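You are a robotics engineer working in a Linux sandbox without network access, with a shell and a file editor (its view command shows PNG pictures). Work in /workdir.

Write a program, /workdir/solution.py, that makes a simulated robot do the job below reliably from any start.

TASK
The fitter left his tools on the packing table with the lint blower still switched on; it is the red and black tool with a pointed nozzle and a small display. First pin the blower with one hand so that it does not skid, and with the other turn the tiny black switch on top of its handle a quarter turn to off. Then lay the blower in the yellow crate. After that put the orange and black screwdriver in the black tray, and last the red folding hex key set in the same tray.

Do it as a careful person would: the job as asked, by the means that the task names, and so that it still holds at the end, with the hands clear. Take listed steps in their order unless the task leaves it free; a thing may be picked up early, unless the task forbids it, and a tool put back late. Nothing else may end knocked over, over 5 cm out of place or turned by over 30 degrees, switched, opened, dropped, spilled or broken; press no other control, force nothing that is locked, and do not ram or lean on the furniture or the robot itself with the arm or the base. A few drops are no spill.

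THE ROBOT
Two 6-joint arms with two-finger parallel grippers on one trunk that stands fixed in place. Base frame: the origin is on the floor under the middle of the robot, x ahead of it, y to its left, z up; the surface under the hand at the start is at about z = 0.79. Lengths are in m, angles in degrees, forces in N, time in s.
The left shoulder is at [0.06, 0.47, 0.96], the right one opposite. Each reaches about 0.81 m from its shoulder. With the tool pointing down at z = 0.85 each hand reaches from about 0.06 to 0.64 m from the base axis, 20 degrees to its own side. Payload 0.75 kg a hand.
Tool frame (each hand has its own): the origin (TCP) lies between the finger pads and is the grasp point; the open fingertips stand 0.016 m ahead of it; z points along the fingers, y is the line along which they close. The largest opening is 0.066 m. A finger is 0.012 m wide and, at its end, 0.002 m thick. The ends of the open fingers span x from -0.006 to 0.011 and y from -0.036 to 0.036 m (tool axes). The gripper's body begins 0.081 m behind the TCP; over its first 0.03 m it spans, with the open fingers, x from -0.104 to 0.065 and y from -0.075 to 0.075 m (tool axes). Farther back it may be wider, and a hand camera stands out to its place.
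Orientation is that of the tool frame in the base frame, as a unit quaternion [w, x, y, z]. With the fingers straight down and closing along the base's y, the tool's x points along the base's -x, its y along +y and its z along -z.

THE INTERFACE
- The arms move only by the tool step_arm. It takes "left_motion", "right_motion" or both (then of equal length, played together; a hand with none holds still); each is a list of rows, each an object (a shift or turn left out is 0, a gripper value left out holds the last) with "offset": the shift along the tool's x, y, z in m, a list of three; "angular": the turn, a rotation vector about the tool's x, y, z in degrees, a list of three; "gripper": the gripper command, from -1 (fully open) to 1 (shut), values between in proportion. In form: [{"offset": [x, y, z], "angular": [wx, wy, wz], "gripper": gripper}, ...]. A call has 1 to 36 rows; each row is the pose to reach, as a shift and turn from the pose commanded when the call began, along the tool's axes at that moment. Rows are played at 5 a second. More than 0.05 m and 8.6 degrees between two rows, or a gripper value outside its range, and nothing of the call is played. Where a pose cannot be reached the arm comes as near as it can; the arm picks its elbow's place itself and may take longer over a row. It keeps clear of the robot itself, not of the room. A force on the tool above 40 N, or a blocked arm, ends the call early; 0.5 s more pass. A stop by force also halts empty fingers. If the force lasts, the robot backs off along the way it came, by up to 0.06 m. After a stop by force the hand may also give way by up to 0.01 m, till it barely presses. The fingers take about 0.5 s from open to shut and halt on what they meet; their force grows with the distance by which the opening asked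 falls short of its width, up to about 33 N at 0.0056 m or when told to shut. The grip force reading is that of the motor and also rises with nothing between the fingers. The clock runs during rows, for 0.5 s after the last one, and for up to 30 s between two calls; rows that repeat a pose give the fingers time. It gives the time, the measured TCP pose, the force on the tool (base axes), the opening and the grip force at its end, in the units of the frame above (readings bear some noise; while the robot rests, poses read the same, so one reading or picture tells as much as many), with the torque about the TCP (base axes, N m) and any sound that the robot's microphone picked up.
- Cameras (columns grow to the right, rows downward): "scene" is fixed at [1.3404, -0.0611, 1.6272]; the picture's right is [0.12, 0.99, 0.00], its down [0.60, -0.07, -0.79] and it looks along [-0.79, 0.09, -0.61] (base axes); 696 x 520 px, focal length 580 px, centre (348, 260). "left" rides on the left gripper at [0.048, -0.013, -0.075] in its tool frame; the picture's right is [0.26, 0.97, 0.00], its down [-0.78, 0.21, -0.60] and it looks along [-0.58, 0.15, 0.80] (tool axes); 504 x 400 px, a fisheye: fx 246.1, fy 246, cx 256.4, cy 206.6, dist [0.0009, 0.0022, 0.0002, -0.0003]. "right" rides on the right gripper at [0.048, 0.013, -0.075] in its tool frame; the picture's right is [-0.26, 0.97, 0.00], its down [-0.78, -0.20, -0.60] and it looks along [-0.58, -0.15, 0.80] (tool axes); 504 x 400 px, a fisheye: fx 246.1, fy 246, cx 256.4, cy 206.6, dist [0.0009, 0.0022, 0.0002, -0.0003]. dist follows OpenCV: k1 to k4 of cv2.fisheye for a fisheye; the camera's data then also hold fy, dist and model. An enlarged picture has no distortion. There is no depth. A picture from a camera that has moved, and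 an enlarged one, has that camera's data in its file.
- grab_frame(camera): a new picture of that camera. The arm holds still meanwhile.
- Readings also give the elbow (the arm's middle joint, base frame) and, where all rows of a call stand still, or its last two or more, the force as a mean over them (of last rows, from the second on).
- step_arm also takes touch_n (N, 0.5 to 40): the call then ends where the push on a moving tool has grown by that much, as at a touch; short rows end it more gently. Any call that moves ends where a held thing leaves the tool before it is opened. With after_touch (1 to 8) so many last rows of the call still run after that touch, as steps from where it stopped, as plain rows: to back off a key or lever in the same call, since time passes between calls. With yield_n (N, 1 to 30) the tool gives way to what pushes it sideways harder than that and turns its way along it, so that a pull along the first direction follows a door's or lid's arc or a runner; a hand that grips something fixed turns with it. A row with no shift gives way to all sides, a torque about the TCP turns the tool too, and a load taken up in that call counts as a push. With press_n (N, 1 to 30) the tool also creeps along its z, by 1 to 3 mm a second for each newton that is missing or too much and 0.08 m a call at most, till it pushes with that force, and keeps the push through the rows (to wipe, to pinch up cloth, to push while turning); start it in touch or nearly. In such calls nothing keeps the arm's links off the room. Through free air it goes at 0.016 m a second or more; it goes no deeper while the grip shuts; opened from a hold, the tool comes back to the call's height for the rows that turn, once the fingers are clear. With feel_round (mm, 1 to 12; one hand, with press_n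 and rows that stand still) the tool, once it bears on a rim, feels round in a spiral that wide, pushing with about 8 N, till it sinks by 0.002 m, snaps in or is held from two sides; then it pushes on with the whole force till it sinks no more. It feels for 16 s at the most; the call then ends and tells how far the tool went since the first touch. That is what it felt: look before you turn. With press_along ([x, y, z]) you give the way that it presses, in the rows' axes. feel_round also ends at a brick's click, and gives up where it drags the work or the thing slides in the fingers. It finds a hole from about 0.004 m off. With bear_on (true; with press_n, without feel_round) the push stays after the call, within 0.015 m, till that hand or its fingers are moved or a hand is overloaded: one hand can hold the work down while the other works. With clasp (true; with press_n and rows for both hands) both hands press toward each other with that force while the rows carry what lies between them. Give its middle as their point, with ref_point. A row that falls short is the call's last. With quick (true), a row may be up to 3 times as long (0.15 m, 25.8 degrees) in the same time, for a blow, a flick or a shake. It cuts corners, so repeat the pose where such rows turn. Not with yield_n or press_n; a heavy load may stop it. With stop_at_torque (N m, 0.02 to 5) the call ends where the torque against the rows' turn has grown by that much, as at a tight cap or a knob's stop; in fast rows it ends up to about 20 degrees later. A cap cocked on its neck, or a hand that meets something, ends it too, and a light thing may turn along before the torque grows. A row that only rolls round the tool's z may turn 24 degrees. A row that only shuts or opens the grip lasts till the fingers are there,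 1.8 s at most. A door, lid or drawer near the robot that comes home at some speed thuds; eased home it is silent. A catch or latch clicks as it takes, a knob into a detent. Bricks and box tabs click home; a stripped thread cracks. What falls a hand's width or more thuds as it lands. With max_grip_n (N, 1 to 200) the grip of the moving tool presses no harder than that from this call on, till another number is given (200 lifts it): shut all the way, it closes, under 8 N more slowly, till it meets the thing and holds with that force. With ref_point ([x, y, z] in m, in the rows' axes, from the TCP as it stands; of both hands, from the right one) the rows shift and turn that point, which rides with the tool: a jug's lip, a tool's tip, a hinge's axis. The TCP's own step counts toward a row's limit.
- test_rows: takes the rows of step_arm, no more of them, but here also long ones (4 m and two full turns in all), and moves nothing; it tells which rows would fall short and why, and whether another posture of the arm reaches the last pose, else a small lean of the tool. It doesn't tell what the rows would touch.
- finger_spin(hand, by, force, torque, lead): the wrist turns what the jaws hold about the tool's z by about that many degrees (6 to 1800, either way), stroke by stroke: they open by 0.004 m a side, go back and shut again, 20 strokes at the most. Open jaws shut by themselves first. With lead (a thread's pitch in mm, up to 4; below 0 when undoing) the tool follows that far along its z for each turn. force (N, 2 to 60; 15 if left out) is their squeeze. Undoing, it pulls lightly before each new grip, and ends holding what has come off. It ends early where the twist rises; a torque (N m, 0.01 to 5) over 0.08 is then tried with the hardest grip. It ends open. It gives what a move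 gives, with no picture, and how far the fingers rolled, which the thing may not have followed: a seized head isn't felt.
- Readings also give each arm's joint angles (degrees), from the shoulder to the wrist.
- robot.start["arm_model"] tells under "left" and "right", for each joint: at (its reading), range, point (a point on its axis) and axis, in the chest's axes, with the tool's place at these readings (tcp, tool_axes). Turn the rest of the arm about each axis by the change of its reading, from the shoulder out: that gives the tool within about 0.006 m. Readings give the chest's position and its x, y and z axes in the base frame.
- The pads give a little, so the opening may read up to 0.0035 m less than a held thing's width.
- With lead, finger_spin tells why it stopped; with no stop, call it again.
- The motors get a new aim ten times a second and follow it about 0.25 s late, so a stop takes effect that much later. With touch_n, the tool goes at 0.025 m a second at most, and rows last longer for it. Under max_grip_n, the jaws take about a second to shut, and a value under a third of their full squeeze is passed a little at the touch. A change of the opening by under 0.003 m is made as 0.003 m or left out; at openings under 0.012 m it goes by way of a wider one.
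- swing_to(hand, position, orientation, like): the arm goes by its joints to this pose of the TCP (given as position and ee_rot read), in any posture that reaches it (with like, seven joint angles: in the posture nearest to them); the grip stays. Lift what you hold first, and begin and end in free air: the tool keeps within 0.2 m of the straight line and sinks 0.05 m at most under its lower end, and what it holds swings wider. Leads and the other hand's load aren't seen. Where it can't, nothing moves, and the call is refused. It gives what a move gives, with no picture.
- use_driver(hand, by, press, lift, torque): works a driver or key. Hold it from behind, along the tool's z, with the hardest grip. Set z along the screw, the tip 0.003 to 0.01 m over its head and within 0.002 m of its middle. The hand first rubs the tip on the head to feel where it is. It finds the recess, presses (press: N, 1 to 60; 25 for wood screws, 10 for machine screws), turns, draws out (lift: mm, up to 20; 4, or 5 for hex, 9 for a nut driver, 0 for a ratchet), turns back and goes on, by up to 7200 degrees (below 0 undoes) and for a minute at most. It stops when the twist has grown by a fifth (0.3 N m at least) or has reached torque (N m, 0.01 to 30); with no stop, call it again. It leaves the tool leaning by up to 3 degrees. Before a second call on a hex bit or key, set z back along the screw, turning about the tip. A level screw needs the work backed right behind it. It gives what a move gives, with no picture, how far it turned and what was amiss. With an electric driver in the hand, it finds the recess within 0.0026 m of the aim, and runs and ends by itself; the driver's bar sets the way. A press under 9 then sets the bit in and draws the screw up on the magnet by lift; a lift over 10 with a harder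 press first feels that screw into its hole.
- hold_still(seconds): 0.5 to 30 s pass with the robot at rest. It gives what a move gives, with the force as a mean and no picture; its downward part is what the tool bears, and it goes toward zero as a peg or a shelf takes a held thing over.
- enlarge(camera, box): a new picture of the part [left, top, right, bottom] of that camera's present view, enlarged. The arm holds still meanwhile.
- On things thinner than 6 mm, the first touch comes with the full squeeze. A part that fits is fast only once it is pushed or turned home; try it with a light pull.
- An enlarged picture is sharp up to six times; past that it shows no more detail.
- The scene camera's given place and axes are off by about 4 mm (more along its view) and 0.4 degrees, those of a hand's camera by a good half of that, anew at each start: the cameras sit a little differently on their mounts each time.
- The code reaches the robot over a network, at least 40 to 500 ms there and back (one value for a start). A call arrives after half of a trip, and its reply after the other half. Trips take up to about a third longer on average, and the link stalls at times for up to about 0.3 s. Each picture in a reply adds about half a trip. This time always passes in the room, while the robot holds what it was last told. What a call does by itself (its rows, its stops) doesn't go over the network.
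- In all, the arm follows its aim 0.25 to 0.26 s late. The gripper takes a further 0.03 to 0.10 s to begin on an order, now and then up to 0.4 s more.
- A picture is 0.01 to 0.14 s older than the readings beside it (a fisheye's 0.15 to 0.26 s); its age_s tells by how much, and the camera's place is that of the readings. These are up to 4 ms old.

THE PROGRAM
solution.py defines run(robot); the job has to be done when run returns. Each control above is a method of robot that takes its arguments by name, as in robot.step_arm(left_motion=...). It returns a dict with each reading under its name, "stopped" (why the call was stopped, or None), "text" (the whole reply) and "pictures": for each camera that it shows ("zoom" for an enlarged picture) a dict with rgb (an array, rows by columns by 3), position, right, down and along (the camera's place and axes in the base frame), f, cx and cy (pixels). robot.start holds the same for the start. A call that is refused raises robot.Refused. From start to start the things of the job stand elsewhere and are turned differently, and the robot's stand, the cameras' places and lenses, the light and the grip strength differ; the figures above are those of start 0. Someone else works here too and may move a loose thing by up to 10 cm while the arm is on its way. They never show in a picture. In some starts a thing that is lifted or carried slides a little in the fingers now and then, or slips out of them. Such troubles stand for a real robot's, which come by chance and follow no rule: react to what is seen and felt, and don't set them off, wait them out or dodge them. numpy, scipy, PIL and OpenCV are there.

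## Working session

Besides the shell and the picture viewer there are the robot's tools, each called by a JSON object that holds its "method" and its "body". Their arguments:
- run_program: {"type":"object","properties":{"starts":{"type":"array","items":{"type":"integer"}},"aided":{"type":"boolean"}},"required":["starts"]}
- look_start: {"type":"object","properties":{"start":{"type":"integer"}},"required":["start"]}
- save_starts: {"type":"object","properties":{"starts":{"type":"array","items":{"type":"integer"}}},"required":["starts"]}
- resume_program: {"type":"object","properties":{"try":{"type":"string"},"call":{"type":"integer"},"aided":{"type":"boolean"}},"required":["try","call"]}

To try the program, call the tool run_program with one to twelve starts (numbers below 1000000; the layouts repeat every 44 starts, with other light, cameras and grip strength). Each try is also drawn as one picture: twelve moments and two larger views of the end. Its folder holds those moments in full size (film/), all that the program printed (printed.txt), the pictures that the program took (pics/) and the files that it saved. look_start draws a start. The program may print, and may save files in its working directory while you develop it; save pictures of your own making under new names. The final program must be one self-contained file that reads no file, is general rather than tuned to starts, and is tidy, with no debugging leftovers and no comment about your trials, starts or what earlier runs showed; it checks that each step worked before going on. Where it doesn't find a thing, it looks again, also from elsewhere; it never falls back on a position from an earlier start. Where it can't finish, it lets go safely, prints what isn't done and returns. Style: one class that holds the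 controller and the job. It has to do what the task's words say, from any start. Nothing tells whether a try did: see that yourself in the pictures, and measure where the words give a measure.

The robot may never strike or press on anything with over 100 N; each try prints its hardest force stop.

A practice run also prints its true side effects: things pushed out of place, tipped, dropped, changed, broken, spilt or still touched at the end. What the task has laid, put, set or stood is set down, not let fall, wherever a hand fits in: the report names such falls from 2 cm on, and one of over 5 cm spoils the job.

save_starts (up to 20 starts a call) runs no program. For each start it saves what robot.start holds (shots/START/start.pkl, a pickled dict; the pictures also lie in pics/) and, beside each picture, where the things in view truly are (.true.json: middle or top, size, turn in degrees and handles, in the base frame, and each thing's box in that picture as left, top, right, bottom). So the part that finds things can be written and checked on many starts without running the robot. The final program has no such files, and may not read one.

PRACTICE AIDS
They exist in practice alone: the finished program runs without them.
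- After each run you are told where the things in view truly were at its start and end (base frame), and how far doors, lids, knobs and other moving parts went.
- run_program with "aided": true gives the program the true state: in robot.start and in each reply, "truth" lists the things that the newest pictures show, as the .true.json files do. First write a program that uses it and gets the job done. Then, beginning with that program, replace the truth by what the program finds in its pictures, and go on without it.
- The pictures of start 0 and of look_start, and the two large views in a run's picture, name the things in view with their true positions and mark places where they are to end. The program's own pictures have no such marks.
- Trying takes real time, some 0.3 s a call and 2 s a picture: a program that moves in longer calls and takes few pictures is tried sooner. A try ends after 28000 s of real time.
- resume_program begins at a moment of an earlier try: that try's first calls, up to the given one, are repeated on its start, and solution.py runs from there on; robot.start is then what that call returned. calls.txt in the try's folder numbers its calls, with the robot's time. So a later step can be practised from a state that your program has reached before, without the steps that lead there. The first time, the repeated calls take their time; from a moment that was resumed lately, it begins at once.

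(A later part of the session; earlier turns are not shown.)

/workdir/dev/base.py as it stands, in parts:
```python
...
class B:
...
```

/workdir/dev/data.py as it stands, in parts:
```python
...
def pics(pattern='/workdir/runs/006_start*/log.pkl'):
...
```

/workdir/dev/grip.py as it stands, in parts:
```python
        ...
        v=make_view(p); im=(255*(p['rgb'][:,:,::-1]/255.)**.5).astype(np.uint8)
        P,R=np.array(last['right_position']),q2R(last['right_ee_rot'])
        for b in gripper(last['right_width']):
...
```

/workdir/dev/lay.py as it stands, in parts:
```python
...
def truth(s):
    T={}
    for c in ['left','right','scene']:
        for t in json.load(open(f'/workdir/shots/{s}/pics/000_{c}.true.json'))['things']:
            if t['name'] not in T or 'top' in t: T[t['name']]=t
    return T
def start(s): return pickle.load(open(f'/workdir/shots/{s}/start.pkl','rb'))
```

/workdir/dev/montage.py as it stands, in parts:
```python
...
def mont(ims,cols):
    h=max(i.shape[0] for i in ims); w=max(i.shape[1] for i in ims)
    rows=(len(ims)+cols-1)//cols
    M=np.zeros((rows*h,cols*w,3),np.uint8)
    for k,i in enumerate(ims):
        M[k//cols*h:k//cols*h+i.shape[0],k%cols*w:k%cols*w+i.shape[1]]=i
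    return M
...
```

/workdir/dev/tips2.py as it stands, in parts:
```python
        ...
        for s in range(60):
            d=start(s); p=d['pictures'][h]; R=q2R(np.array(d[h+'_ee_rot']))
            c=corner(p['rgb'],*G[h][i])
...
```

```bash
mkdir -p /workdir/src; cd /workdir/src; cat > a_geometry.py <<'EOF'
"""Switch off the lint blower and lay it in the crate, then put the screwdriver and the hex keys in the tray.

Lengths are in metres and angles in degrees. A hand's pose is (x, y, z, tilt about x, tilt about y, yaw),
all zero angles being fingers down. A thing's place is (x, y, yaw, height above the table).
"""
import itertools
from types import SimpleNamespace

import cv2
import numpy as np
from scipy.spatial.transform import Rotation

TABLE = 0.79
UP = np.array([0.0, 0.0, 1.0])


# ---------------------------------------------------------------- geometry

def turn(vectors):
    """Rotation matrices for rotation vectors."""
    vectors = np.asarray(vectors, float)
    return Rotation.from_rotvec(vectors.reshape(-1, 3), degrees=True).as_matrix().reshape(vectors.shape + (3,))


def spin(angles, axis=2):
    """Rotation matrices about one of the coordinate axes."""
    return turn(np.multiply.outer(angles, np.eye(3)[axis]))


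def wrap(angle, period=360.0):
    return (angle + period / 2) % period - period / 2


def ramp(value, low, high):
    return np.clip((value - low) / (high - low), 0, 1)


def length(vectors):
    return np.linalg.norm(vectors, axis=-1)


def grid(*values):
    """All combinations of the values, one to a row."""
    return np.array(list(itertools.product(*values)), float)


def block(x0, x1, y0, y1, z0, z1, radius=0):
    """Points that span a box with rounded edges, given in millimetres."""
    ways = grid((0, 1), (0, 1), (0, 1))[1:] if radius else np.ones((1, 3))
    middle = np.array([x0 + x1, y0 + y1, z0 + z1]) / 2
    corner = np.array([x1 - x0, y1 - y0, z1 - z0]) / 2 - radius + radius * ways / length(ways)[:, None]
    return np.vstack([middle + corner * sign for sign in grid((-1, 1), (-1, 1), (-1, 1))]) / 1000


def barrel(height, *rings):
    """Points that span a round body along x, given as (x, radius) in millimetres."""
    a = np.linspace(0, 2 * np.pi, 12, endpoint=False)
    return np.vstack([np.c_[np.full(12, x), r * np.cos(a), height + r * np.sin(a)] for x, r in rings]) / 1000


def wires(corners, spacing=0.014):
    """Points along the edges of a solid whose eight corners are ordered like those of a block."""
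    edges = [(corners[i], corners[i | bit]) for i in range(8) for bit in (1, 2, 4) if not i & bit]
    points = np.vstack([np.linspace(a, b, int(length(b - a) / spacing) + 2) for a, b in edges])
    return np.unique(points.round(4), axis=0)


def solid(corners, position=np.zeros(3), axes=np.eye(3)):
    """The box round some points, carried to a position and turned: its middle, axes and half sizes."""
    low, high = corners.min(0), corners.max(0)
    return position + axes @ (low + high) / 2, axes, (high - low) / 2


def clearance(points, solids):
    """How near each set of points comes to any of the solids."""
    gap = np.full(points.shape[:-2], 1.0)
    low, high = points.reshape(-1, 3).min(0), points.reshape(-1, 3).max(0)
    for middle, axes, half in solids:
        if length(middle - np.clip(middle, low, high)) < length(half) + 0.06:
            beyond = np.abs((points - middle) @ axes) - half
            gap = np.minimum(gap, (length(np.maximum(beyond, 0)) + np.minimum(beyond.max(-1), 0)).min(-1))
    return gap


# ---------------------------------------------------------------- the arms

SHOULDER = {'left': np.array([0.06, 0.47, 0.96]), 'right': np.array([0.06, -0.47, 0.96])}
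UPPER_ARM, FOREARM, HAND, REACH = 0.3059, 0.3, 0.1997, 0.594
FINGERS_DOWN = np.diag([-1.0, 1.0, -1.0])
FLANGE = np.array([[0.0, 0.0, 1.0], [0.0, 1.0, 0.0], [-1.0, 0.0, 0.0]])
WIDEST = 0.066
PALM = [block(-28, 22, -75, 75, -118, -81), block(-104, -55, -25, 25, -140, -81),
        block(45, 65, -26, 26, -100, -75), block(-30, 30, -30, 30, -230, -118)]
FINGER = np.array([[-26, 0, -60], [-1, 0, 17], [-22, 30, -60], [-1, 2, 17],
                   [19, 0, -60], [7.5, 0, 17], [19, 30, -60], [7.5, 2, 17]]) / 1000
PALM_POINTS = np.vstack([wires(corners) for corners in PALM])


def fingers(opening):
    return [(FINGER + [0, opening / 2, 0]) * [1, side, 1] for side in (-1, 1)]


def finger_points(opening):
    return np.vstack([wires(corners) for corners in fingers(opening)])


def attitude(poses):
    """The tool's axes at these poses."""
    return turn(poses[..., 3:] * [1, 1, 0]) @ spin(poses[..., 5]) @ FINGERS_DOWN


def pointing(poses):
    """The direction of the fingers at these poses."""
    tilt = np.radians(poses[..., 3:5])
    sine = np.sinc(length(tilt) / np.pi)
    return np.stack([-sine * tilt[..., 1], sine * tilt[..., 0], -np.cos(length(tilt))], -1)


def leaning(angle, towards):
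    """The change of pose that points the fingers by an angle towards a compass direction."""
    angle, towards = np.broadcast_arrays(angle, np.radians(towards))
    zero = np.zeros(angle.shape)
    return np.stack([zero, zero, zero, angle * np.sin(towards), -angle * np.cos(towards), zero], -1)


def shifted(poses, offset):
    return np.concatenate([poses[..., :3] + offset, poses[..., 3:]], -1)


def carried(points, poses):
    """Where points given in the tool's frame lie at each of the poses."""
    return poses[..., None, :3] + points @ np.swapaxes(attitude(poses), -1, -2)


def bearing(hand, poses):
    return np.degrees(np.arctan2(poses[..., 1] - SHOULDER[hand][1], poses[..., 0] - SHOULDER[hand][0]))


def unwound(hand, poses):
    """The same poses with the yaw that the wrist reaches without passing its stop."""
    poses = np.array(poses, float)
    poses[..., 5] = bearing(hand, poses) + wrap(poses[..., 5] - bearing(hand, poses))
    return poses


def as_pose(hand, position, axes):
    across = np.cross(-UP, axes[:, 2])
    tilt = across / max(length(across), 1e-9) * np.degrees(np.arctan2(length(across), -axes[2, 2]))
    level = turn(tilt).T @ axes @ FINGERS_DOWN
    return unwound(hand, np.r_[position, tilt[:2], np.degrees(np.arctan2(level[1, 0], level[0, 0]))])


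def arm_joints(hand, poses):
    """Swivel, shoulder and elbow angles, and the wrist's distance from the shoulder."""
    wrist = poses[..., :3] - HAND * pointing(poses) - SHOULDER[hand]
    span = length(wrist)
    elbow = np.arccos(np.clip((span ** 2 - UPPER_ARM ** 2 - FOREARM ** 2) / (2 * UPPER_ARM * FOREARM), -1, 1))
    shoulder = -np.arcsin(wrist[..., 2] / span) - np.arctan2(FOREARM * np.sin(elbow),
                                                             UPPER_ARM + FOREARM * np.cos(elbow))
    return np.degrees(np.stack([np.arctan2(wrist[..., 1], wrist[..., 0]), shoulder, elbow], -1)), span


def joints(hand, poses):
    """All six joint angles."""
    arm = arm_joints(hand, poses)[0]
    forearm = spin(arm[..., 0]) @ spin(arm[..., 1] + arm[..., 2], 1)
    wrist = np.swapaxes(forearm, -1, -2) @ attitude(poses) @ FLANGE.T
    angles = np.stack([np.arctan2(wrist[..., 1, 0], -wrist[..., 2, 0]), np.arccos(np.clip(wrist[..., 0, 0], -1, 1)),
                       np.arctan2(wrist[..., 0, 1], wrist[..., 0, 2])], -1)
    return np.concatenate([arm, np.degrees(angles)], -1)


def tool_at(hand, q):
    """The tool's position and axes for six joint angles."""
    upper = spin(q[0]) @ spin(q[1], 1)
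    forearm = upper @ spin(q[2], 1)
    axes = forearm @ spin(q[3], 0) @ spin(q[4], 1) @ spin(q[5], 0) @ FLANGE
    return SHOULDER[hand] + UPPER_ARM * upper[:, 0] + FOREARM * forearm[:, 0] + HAND * axes[:, 2], axes


def within_reach(hand, poses):
    """The poses, leant along the arm as little as brings them into its range, and that lean (inf if none does)."""
    leans = np.array(sorted(np.arange(-24, 45.0), key=abs))
    trials = poses[..., None, :] + leaning(leans, bearing(hand, poses)[..., None])
    arm, span = arm_joints(hand, trials)
    fits = (span < REACH) & (arm[..., 1] > -97)
    lean = leans[fits.argmax(-1)]
    return poses + leaning(lean, bearing(hand, poses)), np.where(fits.any(-1), np.abs(lean), np.inf)


def joint_lag(poses, hand):
    """How far each joint rests behind its command after turning backward (first row) or forward (second)."""
    radius = length(poses[:2] - SHOULDER[hand][:2])
    return np.array([[-0.15, 0.4 - 4.85 * radius, -0.4, -0.1, -0.5, -0.2],
                     [0.15, 1.35 - 2.1 * radius, 0.6, 0.3, 0.2, 0.2]])


EOF
cat > b_things.py <<'EOF'
# ---------------------------------------------------------------- the things

DARK, RED, ORANGE, YELLOW, PALE, SEEN = range(6)
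ANY = -1
SWITCH_X, SWITCH_TOP = -0.0825, 0.06
FLOOR = 0.004


def tool_shape(parts, bulk, grip, width, period=360):
    """A tool: its looks as (colour, points, layer), the blocks it fills, and where and how wide it is gripped."""
    return SimpleNamespace(parts=parts, bulk=bulk, grip=grip, width=width, period=period, grain=0.0035,
                           points=np.vstack([wires(corners) for corners in bulk]))


def bin_shape(colour, x, y, height, grain):
    """An open box with a rim, by its half sizes and height in millimetres."""
    parts = [(colour, block(-x, x, -y, y, height - 9.5, height), 1),
             (colour, block(8 - x, x - 8, 8 - y, y - 8, 0, height - 9.5), 0)]
    walls = [block(-x, x, y - 15, y, 0, height), block(-x, x, -y, 15 - y, 0, height),
             block(x - 15, x, -y, y, 0, height), block(-x, 15 - x, -y, y, 0, height)]
    return SimpleNamespace(parts=parts, bulk=walls, period=180, grain=grain, inside=np.array([x - 15, y - 15]) / 1000,
                           height=height / 1000)


SHAPES = {
    'crate': bin_shape(YELLOW, 208, 138, 100, 0.009),
    'tray': bin_shape(DARK, 132.5, 97.5, 60, 0.006),
    'blower': tool_shape(
        [(RED, block(-44.5, 38.5, -28, 28, 0, 34, 9), 0), (DARK, block(-122.5, -39.5, -19, 19, 0, 30, 7), 0),
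         (DARK, barrel(17, (38.5, 14), (122, 5.5)), 0), (ANY, block(-28, 22, 24, 31, 8, 24), 0),
         (DARK, block(-28, 23, -14, 14, 34, 36), 1), (ANY, block(-25, 19.5, -10.4, 10.4, 36, 36.1), 2),
         (ANY, block(-90, -75, -7.5, 7.5, 30, 60), 1)],
        [block(-44.5, 38.5, -28, 28, 0, 36), block(-122.5, -44.5, -19, 19, 0, 30), block(38.5, 122, -10, 10, 5, 29),
         block(-90, -75, -8, 8, 30, 60)], grip=(-0.06, 0.024), width=0.038),
    'screwdriver': tool_shape(
        [(ORANGE, barrel(16, (-102, 9.3), (-97.6, 16.2), (-83.6, 17)), 0),
         (DARK, barrel(16, (-83.6, 17), (-40, 16), (-28, 12)), 0),
         (ORANGE, barrel(16, (-28, 12), (-4.4, 13), (0, 4.5)), 0), (DARK, barrel(16, (88, 3), (102, 2)), 0)],
        [block(-102, 0, -17, 17, 0, 32), block(0, 102, -3, 3, 12, 19)], grip=(-0.05, 0.021), width=0.032),
    'hex keys': tool_shape(
        [(RED, block(-52, 52, 14, 17, 0, 28, 1.4), 0), (RED, block(-52, 52, -17, -14, 0, 28, 1.4), 0),
         (ANY, block(-48, 48, -14, 14, 4, 25), 0)],
        [block(-52.5, 52.5, -18, 18, 0, 28)], grip=(0.0, 0.022), width=0.035, period=180),
}


def posed(points, place, pivot=None):
    """Where a thing's points lie. Two more values in its place tilt them about a pivot, as a tilted hand sees them."""
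    place = np.asarray(place, float)
    origin = np.stack([place[..., 0], place[..., 1], TABLE + place[..., 3]], -1)
    points = origin[..., None, :] + points @ np.swapaxes(spin(place[..., 2]), -1, -2)
    return points if pivot is None else pivot + (points - pivot) @ turn([place[4], place[5], 0]).T


EOF
cat > c_sight.py <<'EOF'
# ---------------------------------------------------------------- sight

def colour_maps(rgb):
    """For each pixel, how much it is of each colour, with the brightest grey taken for white."""
    rgb = cv2.GaussianBlur(rgb.astype(np.float32), (0, 0), 0.5)
    least = rgb.min(2)
    white = np.median(rgb[least >= np.percentile(least, 88)], axis=0)
    hue, saturation, value = cv2.split(cv2.cvtColor(rgb / np.maximum(white, 1), cv2.COLOR_RGB2HSV))
    hue = wrap(hue)
    vivid = ramp(saturation, 0.2, 0.45) * ramp(saturation * value, 0.08, 0.2)
    return np.dstack([ramp(value, 0.55, 0.2) * (1 - vivid),
                      vivid * ramp(hue, -35, -25) * ramp(hue, 21, 15),
                      vivid * ramp(hue, 14, 19) * ramp(hue, 40, 34),
                      vivid * ramp(hue, 34, 40) * ramp(hue, 75, 65),
                      ramp(value, 0.2, 0.55) * (1 - vivid),
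                      np.ones_like(hue)]).astype(np.float32)


def make_view(picture, shift=np.zeros(3), pivot=None):
    """A picture with its camera. A hand's camera is tilted somewhat about the pivot, its tool point."""
    view = SimpleNamespace(
        position=np.array(picture['position']) + shift, pivot=pivot,
        axes=np.array([picture['right'], picture['down'], picture['along']]),
        focal=np.array([picture['f'], picture.get('fy', picture['f'])]),
        centre=np.array([picture['cx'], picture['cy']]) - 0.5,
        lens=np.r_[picture['dist'][::-1], 1.0] if picture.get('model') == 'fisheye' else None,
        rgb=picture['rgb'], maps=colour_maps(picture['rgb']))
    if view.lens is not None:
        rows, columns = np.indices(view.maps.shape[:2])
        view.maps[np.hypot(columns - view.centre[0], rows - view.centre[1]) > 1.08 * view.focal[0]] = 0
    return view


def project(view, points):
    x, y, z = np.moveaxis((points - view.position) @ view.axes.T, -1, 0)
    if view.lens is None:
        scale = 1 / np.maximum(z, 1e-3)
    else:
        off = np.maximum(np.hypot(x, y), 1e-9)
        angle = np.arctan2(off, z)
        scale = angle * np.polyval(view.lens, angle ** 2) / off
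    return np.stack([x * scale, y * scale], -1) * view.focal + view.centre


def hide(view, points, margin):
    """Marks what lies behind a convex body as not seen."""
    points = points[(points - view.position) @ view.axes[2] > 0]
    if len(points) > 2:
        hull = cv2.convexHull(project(view, points).astype(np.int32))
        hidden = cv2.fillConvexPoly(np.zeros(view.maps.shape[:2], np.uint8), hull, 1)
        view.maps[cv2.dilate(hidden, np.ones((2 * margin + 1,) * 2, np.uint8)) > 0] = 0


def sample(image, pixels):
    return np.dstack([cv2.remap(np.ascontiguousarray(image[..., k:k + 3]), pixels.astype(np.float32), None,
                                cv2.INTER_LINEAR) for k in range(0, image.shape[2], 3)])


def plan_view(view, middle, radius, step, height):
    """The colours of a square of a level plane, as if seen from straight above."""
    ticks = step * np.arange(-int(radius / step), int(radius / step) + 1)
    x, y = np.meshgrid(middle[0] + ticks, middle[1] + ticks)
    pixels = project(view, np.dstack([x, y, np.full_like(x, height)]))
    return SimpleNamespace(maps=sample(view.maps, pixels), low=np.array([x[0, 0], y[0, 0]]), step=step,
                           height=height, eye=view.position, pivot=view.pivot)


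def flatten(plan, points):
    """Where points show in a plan view."""
    rays = points - plan.eye
    flat = plan.eye[:2] + rays[..., :2] * (plan.height - plan.eye[2]) / np.minimum(rays[..., 2:], -0.01)
    return (flat - plan.low) / plan.step


def paint(plan, parts, place, pivot=None):
    """Which part shows at each pixel of a plan view, and each part's outline as indices into its points."""
    labels = np.full(plan.maps.shape[:2], -1, np.int16)
    placed = np.split(posed(np.vstack([part[1] for part in parts]), place, pivot),
                      np.cumsum([len(part[1]) for part in parts]))
    hulls = {}
    for i in sorted(range(len(parts)), key=lambda k: (parts[k][2], -length(placed[k].mean(0) - plan.eye))):
        flat = flatten(plan, placed[i])
        hull = cv2.convexHull(flat.astype(np.float32), returnPoints=False).ravel()
        cv2.fillConvexPoly(labels, np.round(flat[hull] * 16).astype(np.int32), i, shift=4)
        hulls[i] = hull, flat[hull]
    return labels, hulls


def outline(plan, parts, place):
    """Points of a thing at which one colour should end in a plan view, with their normals and that colour."""
    labels, hulls = paint(plan, parts, place, plan.pivot)
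    points, normals, owners = [], [], []
    for i, (hull, flat) in hulls.items():
        edges = np.roll(flat, -1, 0) - flat
        sizes = length(edges) + 1e-9
        ends = np.cumsum(sizes)
        at = np.arange(0, ends[-1], max(3, ends[-1] / 400))
        k = np.searchsorted(ends, at)
        share = ((ends[k] - at) / sizes[k])[:, None]
        points.append(parts[i][1][hull[k]] * share + parts[i][1][np.roll(hull, -1)[k]] * (1 - share))
        normals.append(edges[k, ::-1] * [1, -1] / sizes[k, None])
        owners.append(np.full(len(at), i))
    points, normals, owners = np.vstack(points), np.vstack(normals), np.concatenate(owners)
    flat = flatten(plan, posed(points, place, plan.pivot))
    colours = np.array([part[0] for part in parts] + [SEEN])
    inner, outer = (labels[tuple(np.clip(np.round(flat + d * normals), 0, len(labels) - 1).astype(int).T[::-1])]
                    for d in (-1.5, 2.0))
    keep = (inner == owners) & (colours[owners] != ANY) & (colours[outer] != colours[owners]) & (colours[outer] != ANY)
    return points[keep], flat[keep], normals[keep], colours[owners[keep]]


def edge_offsets(plan, flat, normals, colours, span):
    """How far along each normal its colour really ends, how sharply, and whether that spot is in sight."""
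    steps = np.arange(-span - 3, span + 4)
    profile = sample(plan.maps, flat[:, None] + steps[None, :, None] * normals[:, None])
    seen, each = profile[..., SEEN] > 0.99, np.arange(len(flat))
    windows = np.lib.stride_tricks.sliding_window_view
    fall = windows(profile[each, :, colours], 7, 1) @ np.array([1, 1, 1, 0, -1, -1, -1]) / 3
    fall, steps = fall * windows(seen, 7, 1).all(2), steps[3:-3]
    best = np.argmax(fall * (1 - 0.4 * np.abs(steps) / span), 1)
    peak = np.maximum(fall - 0.6 * fall[each, best, None], 0) * (np.abs(steps - steps[best, None]) <= 2)
    return peak @ steps / (peak.sum(1) + 1e-9), fall[each, best], seen[:, span:span + 7].all(1)


def extent(shape):
    points = np.vstack([part[1] for part in shape.parts])
    return length(points[:, :2]).max(), points[:, 2].max()


def fit(view, shape, place):
    """Draws a thing's outline onto the edges in a view, starting from a guess.

    Gives its place, the camera's tilt, the share of the visible outline that matches and the share that is visible.
    """
    radius, top = extent(shape)
    finest = max(0.0006, 0.8 * length(posed(np.zeros((1, 3)), place)[0] - view.position) / view.focal[0], radius / 170)
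    state = prior = np.r_[place[:4], 0, 0]
    stiffness = np.array([0, 0, 0, 1 / 0.008, 1 / 3, 1 / 3] if view.pivot is not None else [0, 0, 0, 1e4, 1, 1]) ** 2
    damping = np.array([50, 50, 0.05, 0, 0, 0]) ** 2
    nudges = np.diag([1e-4, 1e-4, 0.05, 1e-4, 0.05, 0.05])
    for step, spans in ((max(finest, 0.0016), (12, 8, 5)), (finest, (7, 5, 4, 3, 3))):
        plan = plan_view(view, state, radius + top + 0.03, step, TABLE + place[3] + top / 2)
        for span in spans:
            points, flat, normals, colours = outline(plan, shape.parts, state)
            if len(points) < 15:
                return SimpleNamespace(place=state[:4], tilt=state[4:], match=0.0, visible=0.0)
            offsets, strength, seen = edge_offsets(plan, flat, normals, colours, span)
            slopes = np.stack([((flatten(plan, posed(points, state + d, view.pivot)) - flat) * normals).sum(1) / d.sum()
                               for d in nudges], 1)
            change = np.zeros(6)
            for _ in range(4):
                weights = ramp(strength, 0.15, 0.5) / (span ** 2 + ((offsets - slopes @ change) / 0.3) ** 2)
                change = np.linalg.solve((slopes.T * weights) @ slopes + np.diag(stiffness + damping),
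                                         (slopes.T * weights) @ offsets + stiffness * (prior - state))
            state = state + change
    good = seen * ramp(strength, 0.15, 0.4) * ramp(np.abs(offsets - slopes @ change), 3, 1.5)
    return SimpleNamespace(place=state[:4], tilt=state[4:], match=good.sum() / max(seen.sum(), 1), visible=seen.mean())


def search(view, shape, low, high, count=5):
    """The likeliest places of a thing within a rectangle of the table, by matching its picture at all yaws."""
    radius, top = extent(shape)
    colours = np.array([part[0] for part in shape.parts] + [SEEN])
    own = [colour for colour in (DARK, RED, ORANGE, YELLOW) if colour in colours]
    tile, radius = max(0.3 * (view.position[2] - TABLE), 0.08), radius + 0.6 * top + 5 * shape.grain
    peaks = []
    for middle in grid(*(np.arange(a + tile / 2, b + tile / 2, tile) for a, b in zip(low, high))):
        window, plan = (plan_view(view, middle, r, shape.grain, TABLE + top / 2) for r in (radius, radius + tile / 2))
        if plan.maps[..., colours[0]].sum() < 20:
            continue
        for yaw in range(0, shape.period, 10):
            painted = colours[paint(window, shape.parts, np.r_[middle, yaw, 0])[0]]
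            score = 0
            for colour in own:
                mask, known = np.float32(painted == colour), np.float32(painted != ANY)
                blurred = cv2.GaussianBlur(np.dstack([mask, known]), (0, 0), 3)
                kernel = (mask - blurred[..., 0] / (blurred[..., 1] + 1e-6)) * known
                match = cv2.matchTemplate(np.ascontiguousarray(plan.maps[..., colour]), kernel, cv2.TM_CCORR)
                score = score + np.minimum(match / ((kernel * mask).sum() + 1e-6), 1) / len(own)
            _, best, _, at = cv2.minMaxLoc(score)
            peaks.append((best, *(middle + plan.low - window.low + shape.grain * np.array(at)), yaw))
    places = []
    for _, x, y, yaw in sorted(peaks, reverse=True):
        apart = all(np.hypot(x - p[0], y - p[1]) > 0.03 or abs(wrap(yaw - p[2], shape.period)) > 25 for p in places)
        if apart and len(places) < count and low[0] <= x <= high[0] and low[1] <= y <= high[1]:
            places.append(np.array([x, y, yaw, 0.0]))
    return places


EOF
cd /workdir; cat > dev/lib.py <<'EOF'
import glob,sys
sys.path.insert(0,'/workdir/dev')
exec(''.join(open(f).read() for f in sorted(glob.glob('/workdir/src/*.py'))))
np.set_printoptions(precision=3,suppress=True,linewidth=200)
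NAMES={'blower':'lint blower','screwdriver':'cross screwdriver','hex keys':'hex key set','crate':'steamed yarn crate','tray':'condensate tray'}
def tplace(t):
    c=t.get('centre') or t['top']; return np.array([c[0],c[1],t['yaw'],0.])
def q2R(q): return Rotation.from_quat([q[1],q[2],q[3],q[0]]).as_matrix()
EOF
cat > dev/s1.py <<'EOF'
from lib import *; from lay import *; import time
res={n:[] for n in SHAPES}
for s in range(int(sys.argv[1]),int(sys.argv[2])):
    d=start(s); T=truth(s); v=make_view(d['pictures']['scene'])
    for n,sh in SHAPES.items():
        t0=time.time(); tp=tplace(T[NAMES[n]])
        c=search(v,sh,(0.2,-0.8),(0.76,0.75)); t1=time.time()
        F=[fit(v,sh,p) for p in c]
        ok=[np.hypot(*(f.place-tp)[:2])<.035 and abs(wrap(f.place[2]-tp[2],sh.period))<8 for f in F]
        good=max([f.match for f,o in zip(F,ok) if o],default=0); bad=max([f.match for f,o in zip(F,ok) if not o],default=0)
        res[n].append((good,bad,ok.index(True) if any(ok) else -1,t1-t0,time.time()-t1))
        if good<bad+.15 or good<.5: print(s,n,[(round(f.match,2),round(f.visible,2),int(o)) for f,o in zip(F,ok)])
for n,r in res.items():
    r=np.array(r); print(n,'good',np.percentile(r[:,0],[0,10,50]),'bad',np.percentile(r[:,1],[50,90,100]),'rank>0',(r[:,2]!=0).sum(),r[:,3:].mean(0))
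EOF
cd dev; (OMP_NUM_THREADS=1 python s1.py 0 30 > /tmp/o1 2>&1 &  OMP_NUM_THREADS=1 python s1.py 30 60 > /tmp/o2 2>&1; wait); cat /tmp/o1 /tmp/o2 | sed 's/np.float64//g'
```

```text
0 hex keys [((0.52), (1.0), 0), ((0.47), (1.0), 0), ((0.57), (1.0), 1), ((0.44), (1.0), 0), ((0.33), (1.0), 0)]
1 hex keys [((0.45), (1.0), 0), ((0.67), (1.0), 1), ((0.57), (1.0), 0), ((0.94), (1.0), 0), ((0.81), (1.0), 0)]
3 hex keys [((0.67), (1.0), 0), ((0.62), (1.0), 1), (0.0, 0.0, 0), ((0.6), (1.0), 0), ((0.48), (1.0), 0)]
4 crate [((0.63), (0.93), 1), ((0.5), (0.74), 0), ((0.15), (1.0), 0), ((0.34), (0.94), 1), ((0.3), (1.0), 0)]
6 tray [((0.56), (1.0), 1), ((0.42), (1.0), 0), ((0.43), (1.0), 0), ((0.56), (1.0), 1), ((0.21), (1.0), 0)]
6 hex keys [(0.0, 0.0, 0), ((0.48), (1.0), 0), ((0.37), (1.0), 0), ((0.43), (1.0), 0), ((0.42), (1.0), 0)]
7 screwdriver [((0.91), (1.0), 1), ((0.77), (1.0), 0), ((0.76), (1.0), 0), ((0.25), (1.0), 0), ((0.24), (1.0), 0)]
10 screwdriver [((0.87), (1.0), 1), ((0.74), (1.0), 0), ((0.74), (1.0), 0), ((0.87), (1.0), 1), ((0.28), (1.0), 0)]
10 hex keys [((0.76), (1.0), 0), ((0.82), (1.0), 1), ((0.47), (1.0), 0), ((0.42), (1.0), 0), ((0.38), (1.0), 0)]
11 hex keys [((0.97), (1.0), 1), ((0.86), (1.0), 0), ((0.77), (1.0), 0), ((0.75), (1.0), 0), ((0.74), (1.0), 0)]
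13 hex keys [((0.35), (1.0), 0), ((0.66), (1.0), 1), ((0.55), (1.0), 0), ((0.53), (0.57), 0), (0.0, 0.0, 0)]
15 tray [((0.62), (1.0), 0), ((0.45), (1.0), 0), ((0.22), (1.0), 0), ((0.62), (1.0), 1), ((0.19), (1.0), 0)]
15 screwdriver [((0.84), (1.0), 0), ((0.77), (1.0), 0), ((0.39), (1.0), 0), ((0.08), (0.73), 0), ((0.37), (1.0), 0)]
16 hex keys [((0.62), (0.84), 0), ((0.6), (1.0), 0), ((0.51), (0.82), 0), ((0.34), (1.0), 0), ((0.39), (1.0), 0)]
18 hex keys [((0.59), (1.0), 1), ((0.43), (1.0), 0), (0.0, 0.0, 0), ((0.53), (1.0), 0), ((0.58), (1.0), 0)]
19 hex keys [((0.56), (1.0), 0), ((0.51), (1.0), 0), ((0.54), (1.0), 0), (0.0, 0.0, 0), ((0.65), (1.0), 1)]
20 hex keys [((0.77), (1.0), 0), ((0.69), (1.0), 1), ((0.49), (1.0), 0), ((0.57), (1.0), 0), ((0.75), (1.0), 0)]
21 hex keys [((0.4), (1.0), 0), ((0.53), (1.0), 0), ((0.4), (1.0), 0), ((0.44), (1.0), 0), ((0.41), (1.0), 0)]
22 hex keys [((0.63), (0.87), 0), ((0.75), (1.0), 1), ((0.45), (1.0), 0), ((0.59), (0.86), 0), ((0.34), (1.0), 0)]
23 hex keys [((0.85), (1.0), 0), ((0.85), (1.0), 0), ((0.59), (1.0), 0), (0.0, 0.0, 0), ((0.68), (1.0), 0)]
26 hex keys [((0.62), (1.0), 1), ((0.49), (1.0), 0), ((0.43), (1.0), 0), (0.0, 0.0, 0), ((0.45), (1.0), 0)]
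27 hex keys [((0.89), (1.0), 0), ((0.67), (1.0), 1), ((0.6), (1.0), 0), ((0.59), (1.0), 0), ((0.7), (1.0), 0)]
28 hex keys [((0.69), (1.0), 0), ((0.61), (1.0), 0), (0.0, 0.0, 0), ((0.68), (1.0), 0), (0.0, 0.0, 0)]
29 hex keys [((0.66), (1.0), 1), ((0.42), (1.0), 0), ((0.6), (1.0), 0), ((0.47), (1.0), 0), ((0.4), (1.0), 0)]
crate good [0.626 0.709 0.969] bad [0.482 0.579 0.636] rank>0 0 [0.302 0.289]
tray good [0.56  0.734 0.975] bad [0.433 0.48  0.618] rank>0 1 [0.389 0.155]
blower good [0.706 0.789 0.845] bad [0.536 0.609 0.648] rank>0 0 [1.601 0.147]
screwdriver good [0.    0.791 0.879] bad [0.653 0.745 0.838] rank>0 2 [0.77  0.114]
hex keys good [0.   0.   0.72] bad [0.589 0.855 0.941] rank>0 19 [0.236 0.087]
31 screwdriver [((0.67), (1.0), 0), ((0.81), (1.0), 1), ((0.32), (1.0), 0), ((0.31), (1.0), 0), ((0.26), (1.0), 0)]
32 hex keys [(0.0, 0.0, 0), ((0.8), (1.0), 0), ((0.48), (1.0), 0), ((0.42), (1.0), 0), ((0.34), (1.0), 0)]
34 screwdriver [((0.83), (1.0), 1), ((0.76), (1.0), 0), ((0.28), (1.0), 0), ((0.29), (1.0), 0), ((0.18), (1.0), 0)]
35 screwdriver [((0.91), (1.0), 1), ((0.82), (1.0), 0), ((0.35), (1.0), 0), ((0.36), (1.0), 0), ((0.3), (1.0), 0)]
35 hex keys [((0.81), (1.0), 0), ((0.85), (1.0), 1), ((0.81), (1.0), 0), (0.0, 0.0, 0), ((0.84), (1.0), 0)]
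36 hex keys [((0.52), (1.0), 0), ((0.51), (1.0), 0), ((0.51), (1.0), 0), ((0.49), (0.67), 0), ((0.44), (1.0), 0)]
37 hex keys [((0.81), (1.0), 0), ((0.68), (1.0), 0), ((0.64), (1.0), 0), (0.0, 0.0, 0), ((0.6), (1.0), 0)]
38 hex keys [((0.75), (1.0), 0), ((0.68), (1.0), 0), ((0.36), (1.0), 0), ((0.45), (1.0), 0), ((0.68), (1.0), 0)]
39 hex keys [((0.59), (1.0), 0), ((0.66), (1.0), 0), ((0.68), (1.0), 1), ((0.35), (1.0), 0), ((0.27), (1.0), 0)]
40 hex keys [((0.83), (1.0), 0), ((0.71), (1.0), 0), (0.0, 0.0, 0), ((0.55), (1.0), 0), ((0.43), (1.0), 0)]
41 hex keys [((0.85), (1.0), 0), ((0.78), (1.0), 0), ((0.69), (1.0), 0), ((0.68), (1.0), 0), ((0.63), (1.0), 0)]
42 hex keys [((0.54), (1.0), 0), ((0.72), (1.0), 1), ((0.74), (0.85), 0), ((0.58), (1.0), 0), ((0.65), (1.0), 0)]
46 screwdriver [((0.68), (1.0), 0), ((0.73), (1.0), 1), ((0.29), (1.0), 0), ((0.22), (1.0), 0), ((0.39), (1.0), 0)]
50 screwdriver [((0.89), (1.0), 1), ((0.81), (1.0), 0), ((0.34), (1.0), 0), ((0.39), (1.0), 0), ((0.3), (1.0), 0)]
50 hex keys [(0.0, 0.0, 0), ((0.83), (1.0), 0), (0.0, 0.0, 0), ((0.94), (1.0), 0), ((0.86), (1.0), 0)]
53 hex keys [((0.69), (0.73), 0), ((0.59), (1.0), 0), ((0.73), (1.0), 1), ((0.46), (1.0), 0), ((0.39), (0.87), 0)]
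56 screwdriver [((0.83), (1.0), 1), ((0.77), (1.0), 0), ((0.85), (1.0), 1), ((0.78), (1.0), 0), ((0.32), (0.91), 0)]
56 hex keys [((0.49), (1.0), 0), ((0.6), (1.0), 1), ((0.62), (1.0), 0), ((0.44), (1.0), 0), ((0.59), (0.46), 0)]
58 hex keys [((0.79), (1.0), 0), ((0.58), (1.0), 0), (0.0, 0.0, 0), ((0.88), (1.0), 1), ((0.75), (1.0), 0)]
crate good [0.747 0.849 0.961] bad [0.442 0.554 0.617] rank>0 0 [0.329 0.27 ]
tray good [0.719 0.8   0.985] bad [0.434 0.46  0.547] rank>0 0 [0.419 0.155]
blower good [0.753 0.8   0.886] bad [0.555 0.656 0.687] rank>0 1 [1.766 0.148]
screwdriver good [0.726 0.829 0.884] bad [0.659 0.772 0.816] rank>0 2 [0.813 0.112]
hex keys good [0.   0.   0.73] bad [0.609 0.827 0.938] rank>0 18 [0.247 0.087]
```

```bash
cd /workdir/dev; cat > s2.py <<'EOF'
from lib import *; from data import *; from montage import *
A=[];B=[]
for s,tag,k,p,T,last in pics():
    if 'hex' in tag:
        t=T['hex key set']; v=make_view(p); c=np.array(t['centre'])
        px=project(v,c); r=1.0*np.abs(project(v,c+[.0,.075,0])-px).max() if k!='right' else 70
        r=max(r,np.abs(project(v,c+[.075,0,0])-px).max()) if k!='right' else r
        M=np.array([[100/r,0,100-px[0]*100/r],[0,100/r,100-px[1]*100/r]])
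        im=cv2.warpAffine(p['rgb'][:,:,::-1],M,(200,200)); mp=cv2.warpAffine((v.maps[...,[DARK,YELLOW,RED]]*255).astype(np.uint8),M,(200,200))
        (A if 'scene' in tag else B).append(np.vstack([im,mp]))
print(len(A),len(B))
cv2.imwrite('m.png',mont(A[:8]+B[::max(1,len(B)//8)][:8],8))
EOF
python s2.py
```

```text
12 36
```

View /workdir/dev/m.png

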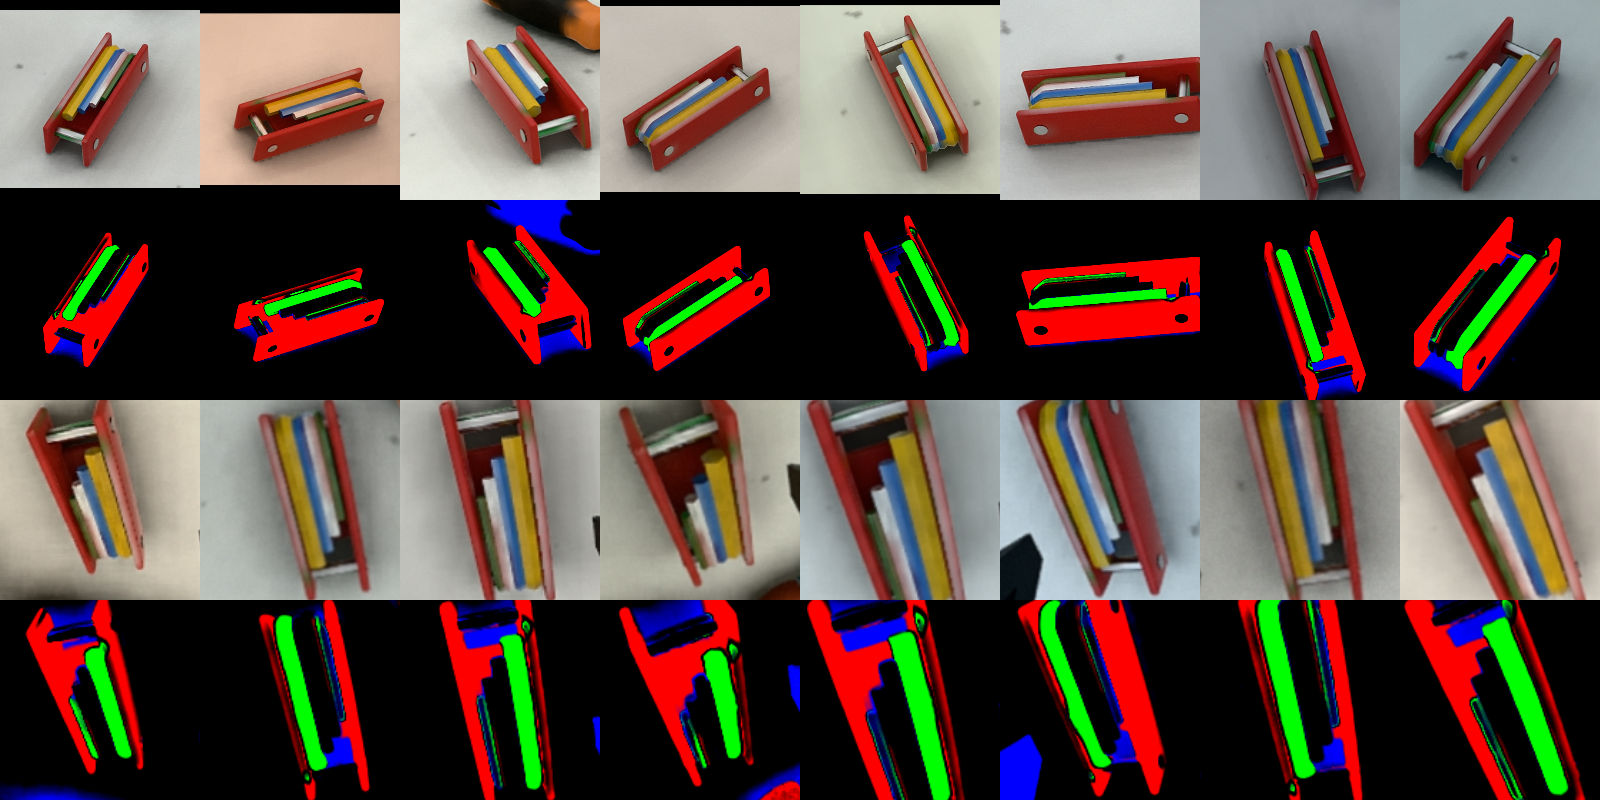

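```bash
cd /workdir/dev; sed -i 's/vivid = ramp(saturation, 0.2, 0.45) \* ramp(saturation \* value, 0.08, 0.2)/vivid = ramp(saturation, 0.15, 0.42) * ramp(saturation * value, 0.07, 0.18)/' ../src/c_sight.py
cat > s3.py <<'EOF'
from lib import *; from data import *; from montage import *
from scipy.optimize import minimize
V=[]; sh=SHAPES['hex keys']
for s,tag,k,p,T,last in pics():
    if 'hex' in tag:
        tp=tplace(T['hex key set']); v=make_view(p,pivot=None if 'scene' in tag else np.array(last['right_position']))
        F=[fit(v,sh,tp+[dx,dy,0,0]) for dx,dy in [(0,0),(.012,0),(-.012,0),(0,.012),(0,-.012)]]
        f=max(F,key=lambda f:f.match)
        print(s,tag[:12],k,round(f.match,2),round(f.visible,2),((f.place-tp)*[1000,1000,1,1000]).round(1),f.tilt.round(1)) if f.match<.7 else 0
        if f.match>.75 and f.visible>.8:
            pl=plan_view(v,f.place,.08,.0005,TABLE+.024); V.append((pl,np.r_[f.place,f.tilt]))
print(len(V))
def parts(q): return [(RED, block(-52, 52, 14, 17, 0, 28, 1.4), 0), (RED, block(-52, 52, -17, -14, 0, 28, 1.4), 0),(YELLOW,block(*q,2),0)]
def cost(q):
    c=0
    for pl,st in V:
        m=paint(pl,parts(q),st,pl.pivot)[0]==2; y=pl.maps[...,YELLOW]
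        c+=(m*y).sum()/(np.maximum(m,y).sum()+1)
    return -c/len(V)
q=min(([a,b,c,d,18,27] for a,b in [(-48,33),(-33,48)] for c,d in [(6,13),(-13,-6)]),key=cost); q=np.array(q,float); c=cost(q); print(q,c)
for st in (2,1,.5):
    for it in range(3):
        for i in range(6):
            for d in (st,-st):
                while (c2:=cost(q+d*np.eye(6)[i]))<c: q=q+d*np.eye(6)[i]; c=c2
print(q,c)
EOF
python s3.py
```

```text
2 scene hex ke zoom 0.62 1.0 [-4.4  4.9  0.5  0. ] [0. 0.]
45
[-48.  33. -13.  -6.  18.  27.] -0.5174942
[-41.   34.5 -11.5  -4.   22.5  26. ] -0.72320634
```

```bash
cd /workdir/dev; python - <<'EOF'
import re
p='/workdir/src/b_things.py'; s=open(p).read()
s=s.replace("""         (ANY, block(-48, 48, -14, 14, 4, 25), 0)],
        [block(-52.5, 52.5, -18, 18, 0, 28)], grip=(0.0, 0.022), width=0.035, period=180),""","""         (ANY, block(-48, 48, -14, 14, 4, 25), 0), (YELLOW, block(-41, 34.5, -11.5, -4, 22, 26, 2), 1)],
        [block(-52.5, 52.5, -18, 18, 0, 28)], grip=(0.0, 0.022), width=0.035),""")
s=s.replace("def tool_shape(parts, bulk, grip, width, period=360):","def tool_shape(parts, bulk, grip, width):").replace("period=period, grain=0.0035","period=360, grain=0.0035")
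open(p,'w').write(s)
p='/workdir/src/c_sight.py'; s=open(p).read()
s=s.replace("""    keep = (inner == owners) & (colours[owners] != ANY) & (colours[outer] != colours[owners]) & (colours[outer] != ANY)
""","""    layers = np.array([part[2] for part in parts] + [-1])
    vague = (colours[owners] == ANY) | (colours[outer] == ANY) & (layers[outer] >= layers[owners])
    keep = (inner == owners) & (colours[outer] != colours[owners]) & ~vague
""")
s=s.replace("""                mask, known = np.float32(painted == colour), np.float32(painted != ANY)
""","""                mask, known = np.float32(painted == colour), np.float32((painted != ANY) | (colour != colours[0]))
""")
s=s.replace("""    return SimpleNamespace(place=state[:4], tilt=state[4:], match=good.sum() / max(seen.sum(), 1), visible=seen.mean())""",
"""    worst = min((good[colours == c].sum() + 1) / (seen[colours == c].sum() + 1) for c in set(colours))
    return SimpleNamespace(place=state[:4], tilt=state[4:], match=(good.sum() / max(seen.sum(), 1) + worst) / 2,
                           visible=seen.mean())""")
open(p,'w').write(s)
EOF
sed -i 's/\[(round(f.match,2),round(f.visible,2),int(o)) for f,o in zip(F,ok)\]/" ".join("%.2f%s"%(f.match,"*"*int(o)) for f,o in zip(F,ok))/' s1.py
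(OMP_NUM_THREADS=1 python s1.py 0 30 > /tmp/o1 2>&1 &  OMP_NUM_THREADS=1 python s1.py 30 60 > /tmp/o2 2>&1; wait); cat /tmp/o1 /tmp/o2 | sed 's/np.float64//g'
```

```text
4 crate 0.60* 0.50 0.35* 0.14 0.30
6 tray 0.56* 0.43 0.43 0.56* 0.21
7 screwdriver 0.86* 0.72 0.14 0.72 0.15
7 hex keys 0.35* 0.34 0.10 0.10 0.13
10 screwdriver 0.82* 0.71 0.73 0.81* 0.15
15 tray 0.62 0.45 0.22 0.62* 0.20
15 screwdriver 0.78 0.74 0.40 0.08 0.35
15 hex keys 0.34* 0.12 0.09 0.32 0.10
16 screwdriver 0.73* 0.63 0.63 0.64 0.30
crate good [0.603 0.714 0.958] bad [0.486 0.583 0.637] rank>0 0 [0.296 0.285]
tray good [0.561 0.735 0.975] bad [0.434 0.483 0.619] rank>0 1 [0.379 0.154]
blower good [0.685 0.735 0.809] bad [0.475 0.557 0.598] rank>0 2 [1.53  0.144]
screwdriver good [0.    0.707 0.838] bad [0.605 0.718 0.777] rank>0 1 [0.751 0.108]
hex keys good [0.344 0.737 0.825] bad [0.261 0.333 0.36 ] rank>0 0 [0.435 0.097]
31 screwdriver 0.66 0.72* 0.32 0.29 0.19
34 screwdriver 0.79* 0.72 0.15 0.16 0.10
34 hex keys 0.47* 0.32 0.16 0.11 0.09
35 screwdriver 0.88* 0.75 0.20 0.35 0.29
46 screwdriver 0.65 0.63* 0.17 0.12 0.26
50 screwdriver 0.77 0.83* 0.34 0.21 0.29
51 hex keys 0.38* 0.34 0.11 0.12 0.10
56 screwdriver 0.80* 0.73 0.74 0.80* 0.27
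crate good [0.728 0.831 0.964] bad [0.465 0.556 0.619] rank>0 0 [0.327 0.263]
tray good [0.721 0.801 0.985] bad [0.436 0.459 0.548] rank>0 0 [0.407 0.152]
blower good [0.722 0.751 0.854] bad [0.487 0.584 0.654] rank>0 3 [1.719 0.142]
screwdriver good [0.632 0.749 0.84 ] bad [0.616 0.723 0.765] rank>0 3 [0.8   0.109]
hex keys good [0.381 0.595 0.787] bad [0.279 0.338 0.365] rank>0 1 [0.456 0.098]
```

```bash
cd /workdir/dev; cat >> lib.py <<'EOF'
def draw(v,sh,f,im=None,r=None):
    im=v.rgb[:,:,::-1].copy() if im is None else im
    st=np.r_[f.place,f.tilt]
    for c,pts,l in sh.parts:
        if c!=ANY:
            px=project(v,posed(pts,st,v.pivot)); cv2.polylines(im,[cv2.convexHull((px*16).astype(np.int32))],True,(0,255,0),1,cv2.LINE_AA,4)
    return im
def crop(v,im,place,r=60,size=260):
    px=project(v,posed(np.array([[0,0,.015]]),place))[0]; k=size/2/r
    return cv2.warpAffine(im,np.array([[k,0,size/2-px[0]*k],[0,k,size/2-px[1]*k]]),(size,size))
EOF
cat > s4.py <<'EOF'
from lib import *; from lay import *; from montage import *
ims=[];ims2=[]
for s,n,r in [(15,'tray',110),(15,'screwdriver',60),(7,'hex keys',30),(34,'hex keys',30),(4,'crate',150),(6,'tray',110)]:
    d=start(s); T=truth(s); v=make_view(d['pictures']['scene']); sh=SHAPES[n]; tp=tplace(T[NAMES[n]])
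    f=max([fit(v,sh,p) for p in search(v,sh,(0.2,-0.8),(0.76,0.75))],key=lambda f:f.match); print(s,n,f.place-tp)
    ims.append(crop(v,draw(v,sh,f) if r>40 else v.rgb[:,:,::-1],f.place,r)); ims2.append(crop(v,(v.maps[...,[DARK,YELLOW,RED]]*255).astype(np.uint8),f.place,r))
cv2.imwrite('m.png',mont(ims+ims2,6))
EOF
python s4.py
```

```text
15 tray [ 0.004  0.03  -1.734 -0.   ]
15 screwdriver [ 0.011  0.038 -3.01  -0.   ]
7 hex keys [-0.001  0.008 -0.249  0.   ]
34 hex keys [  0.008  -0.013 359.931   0.   ]
4 crate [ -0.006  -0.021 180.35    0.   ]
6 tray [ 0.011  0.02  -3.501 -0.   ]
```

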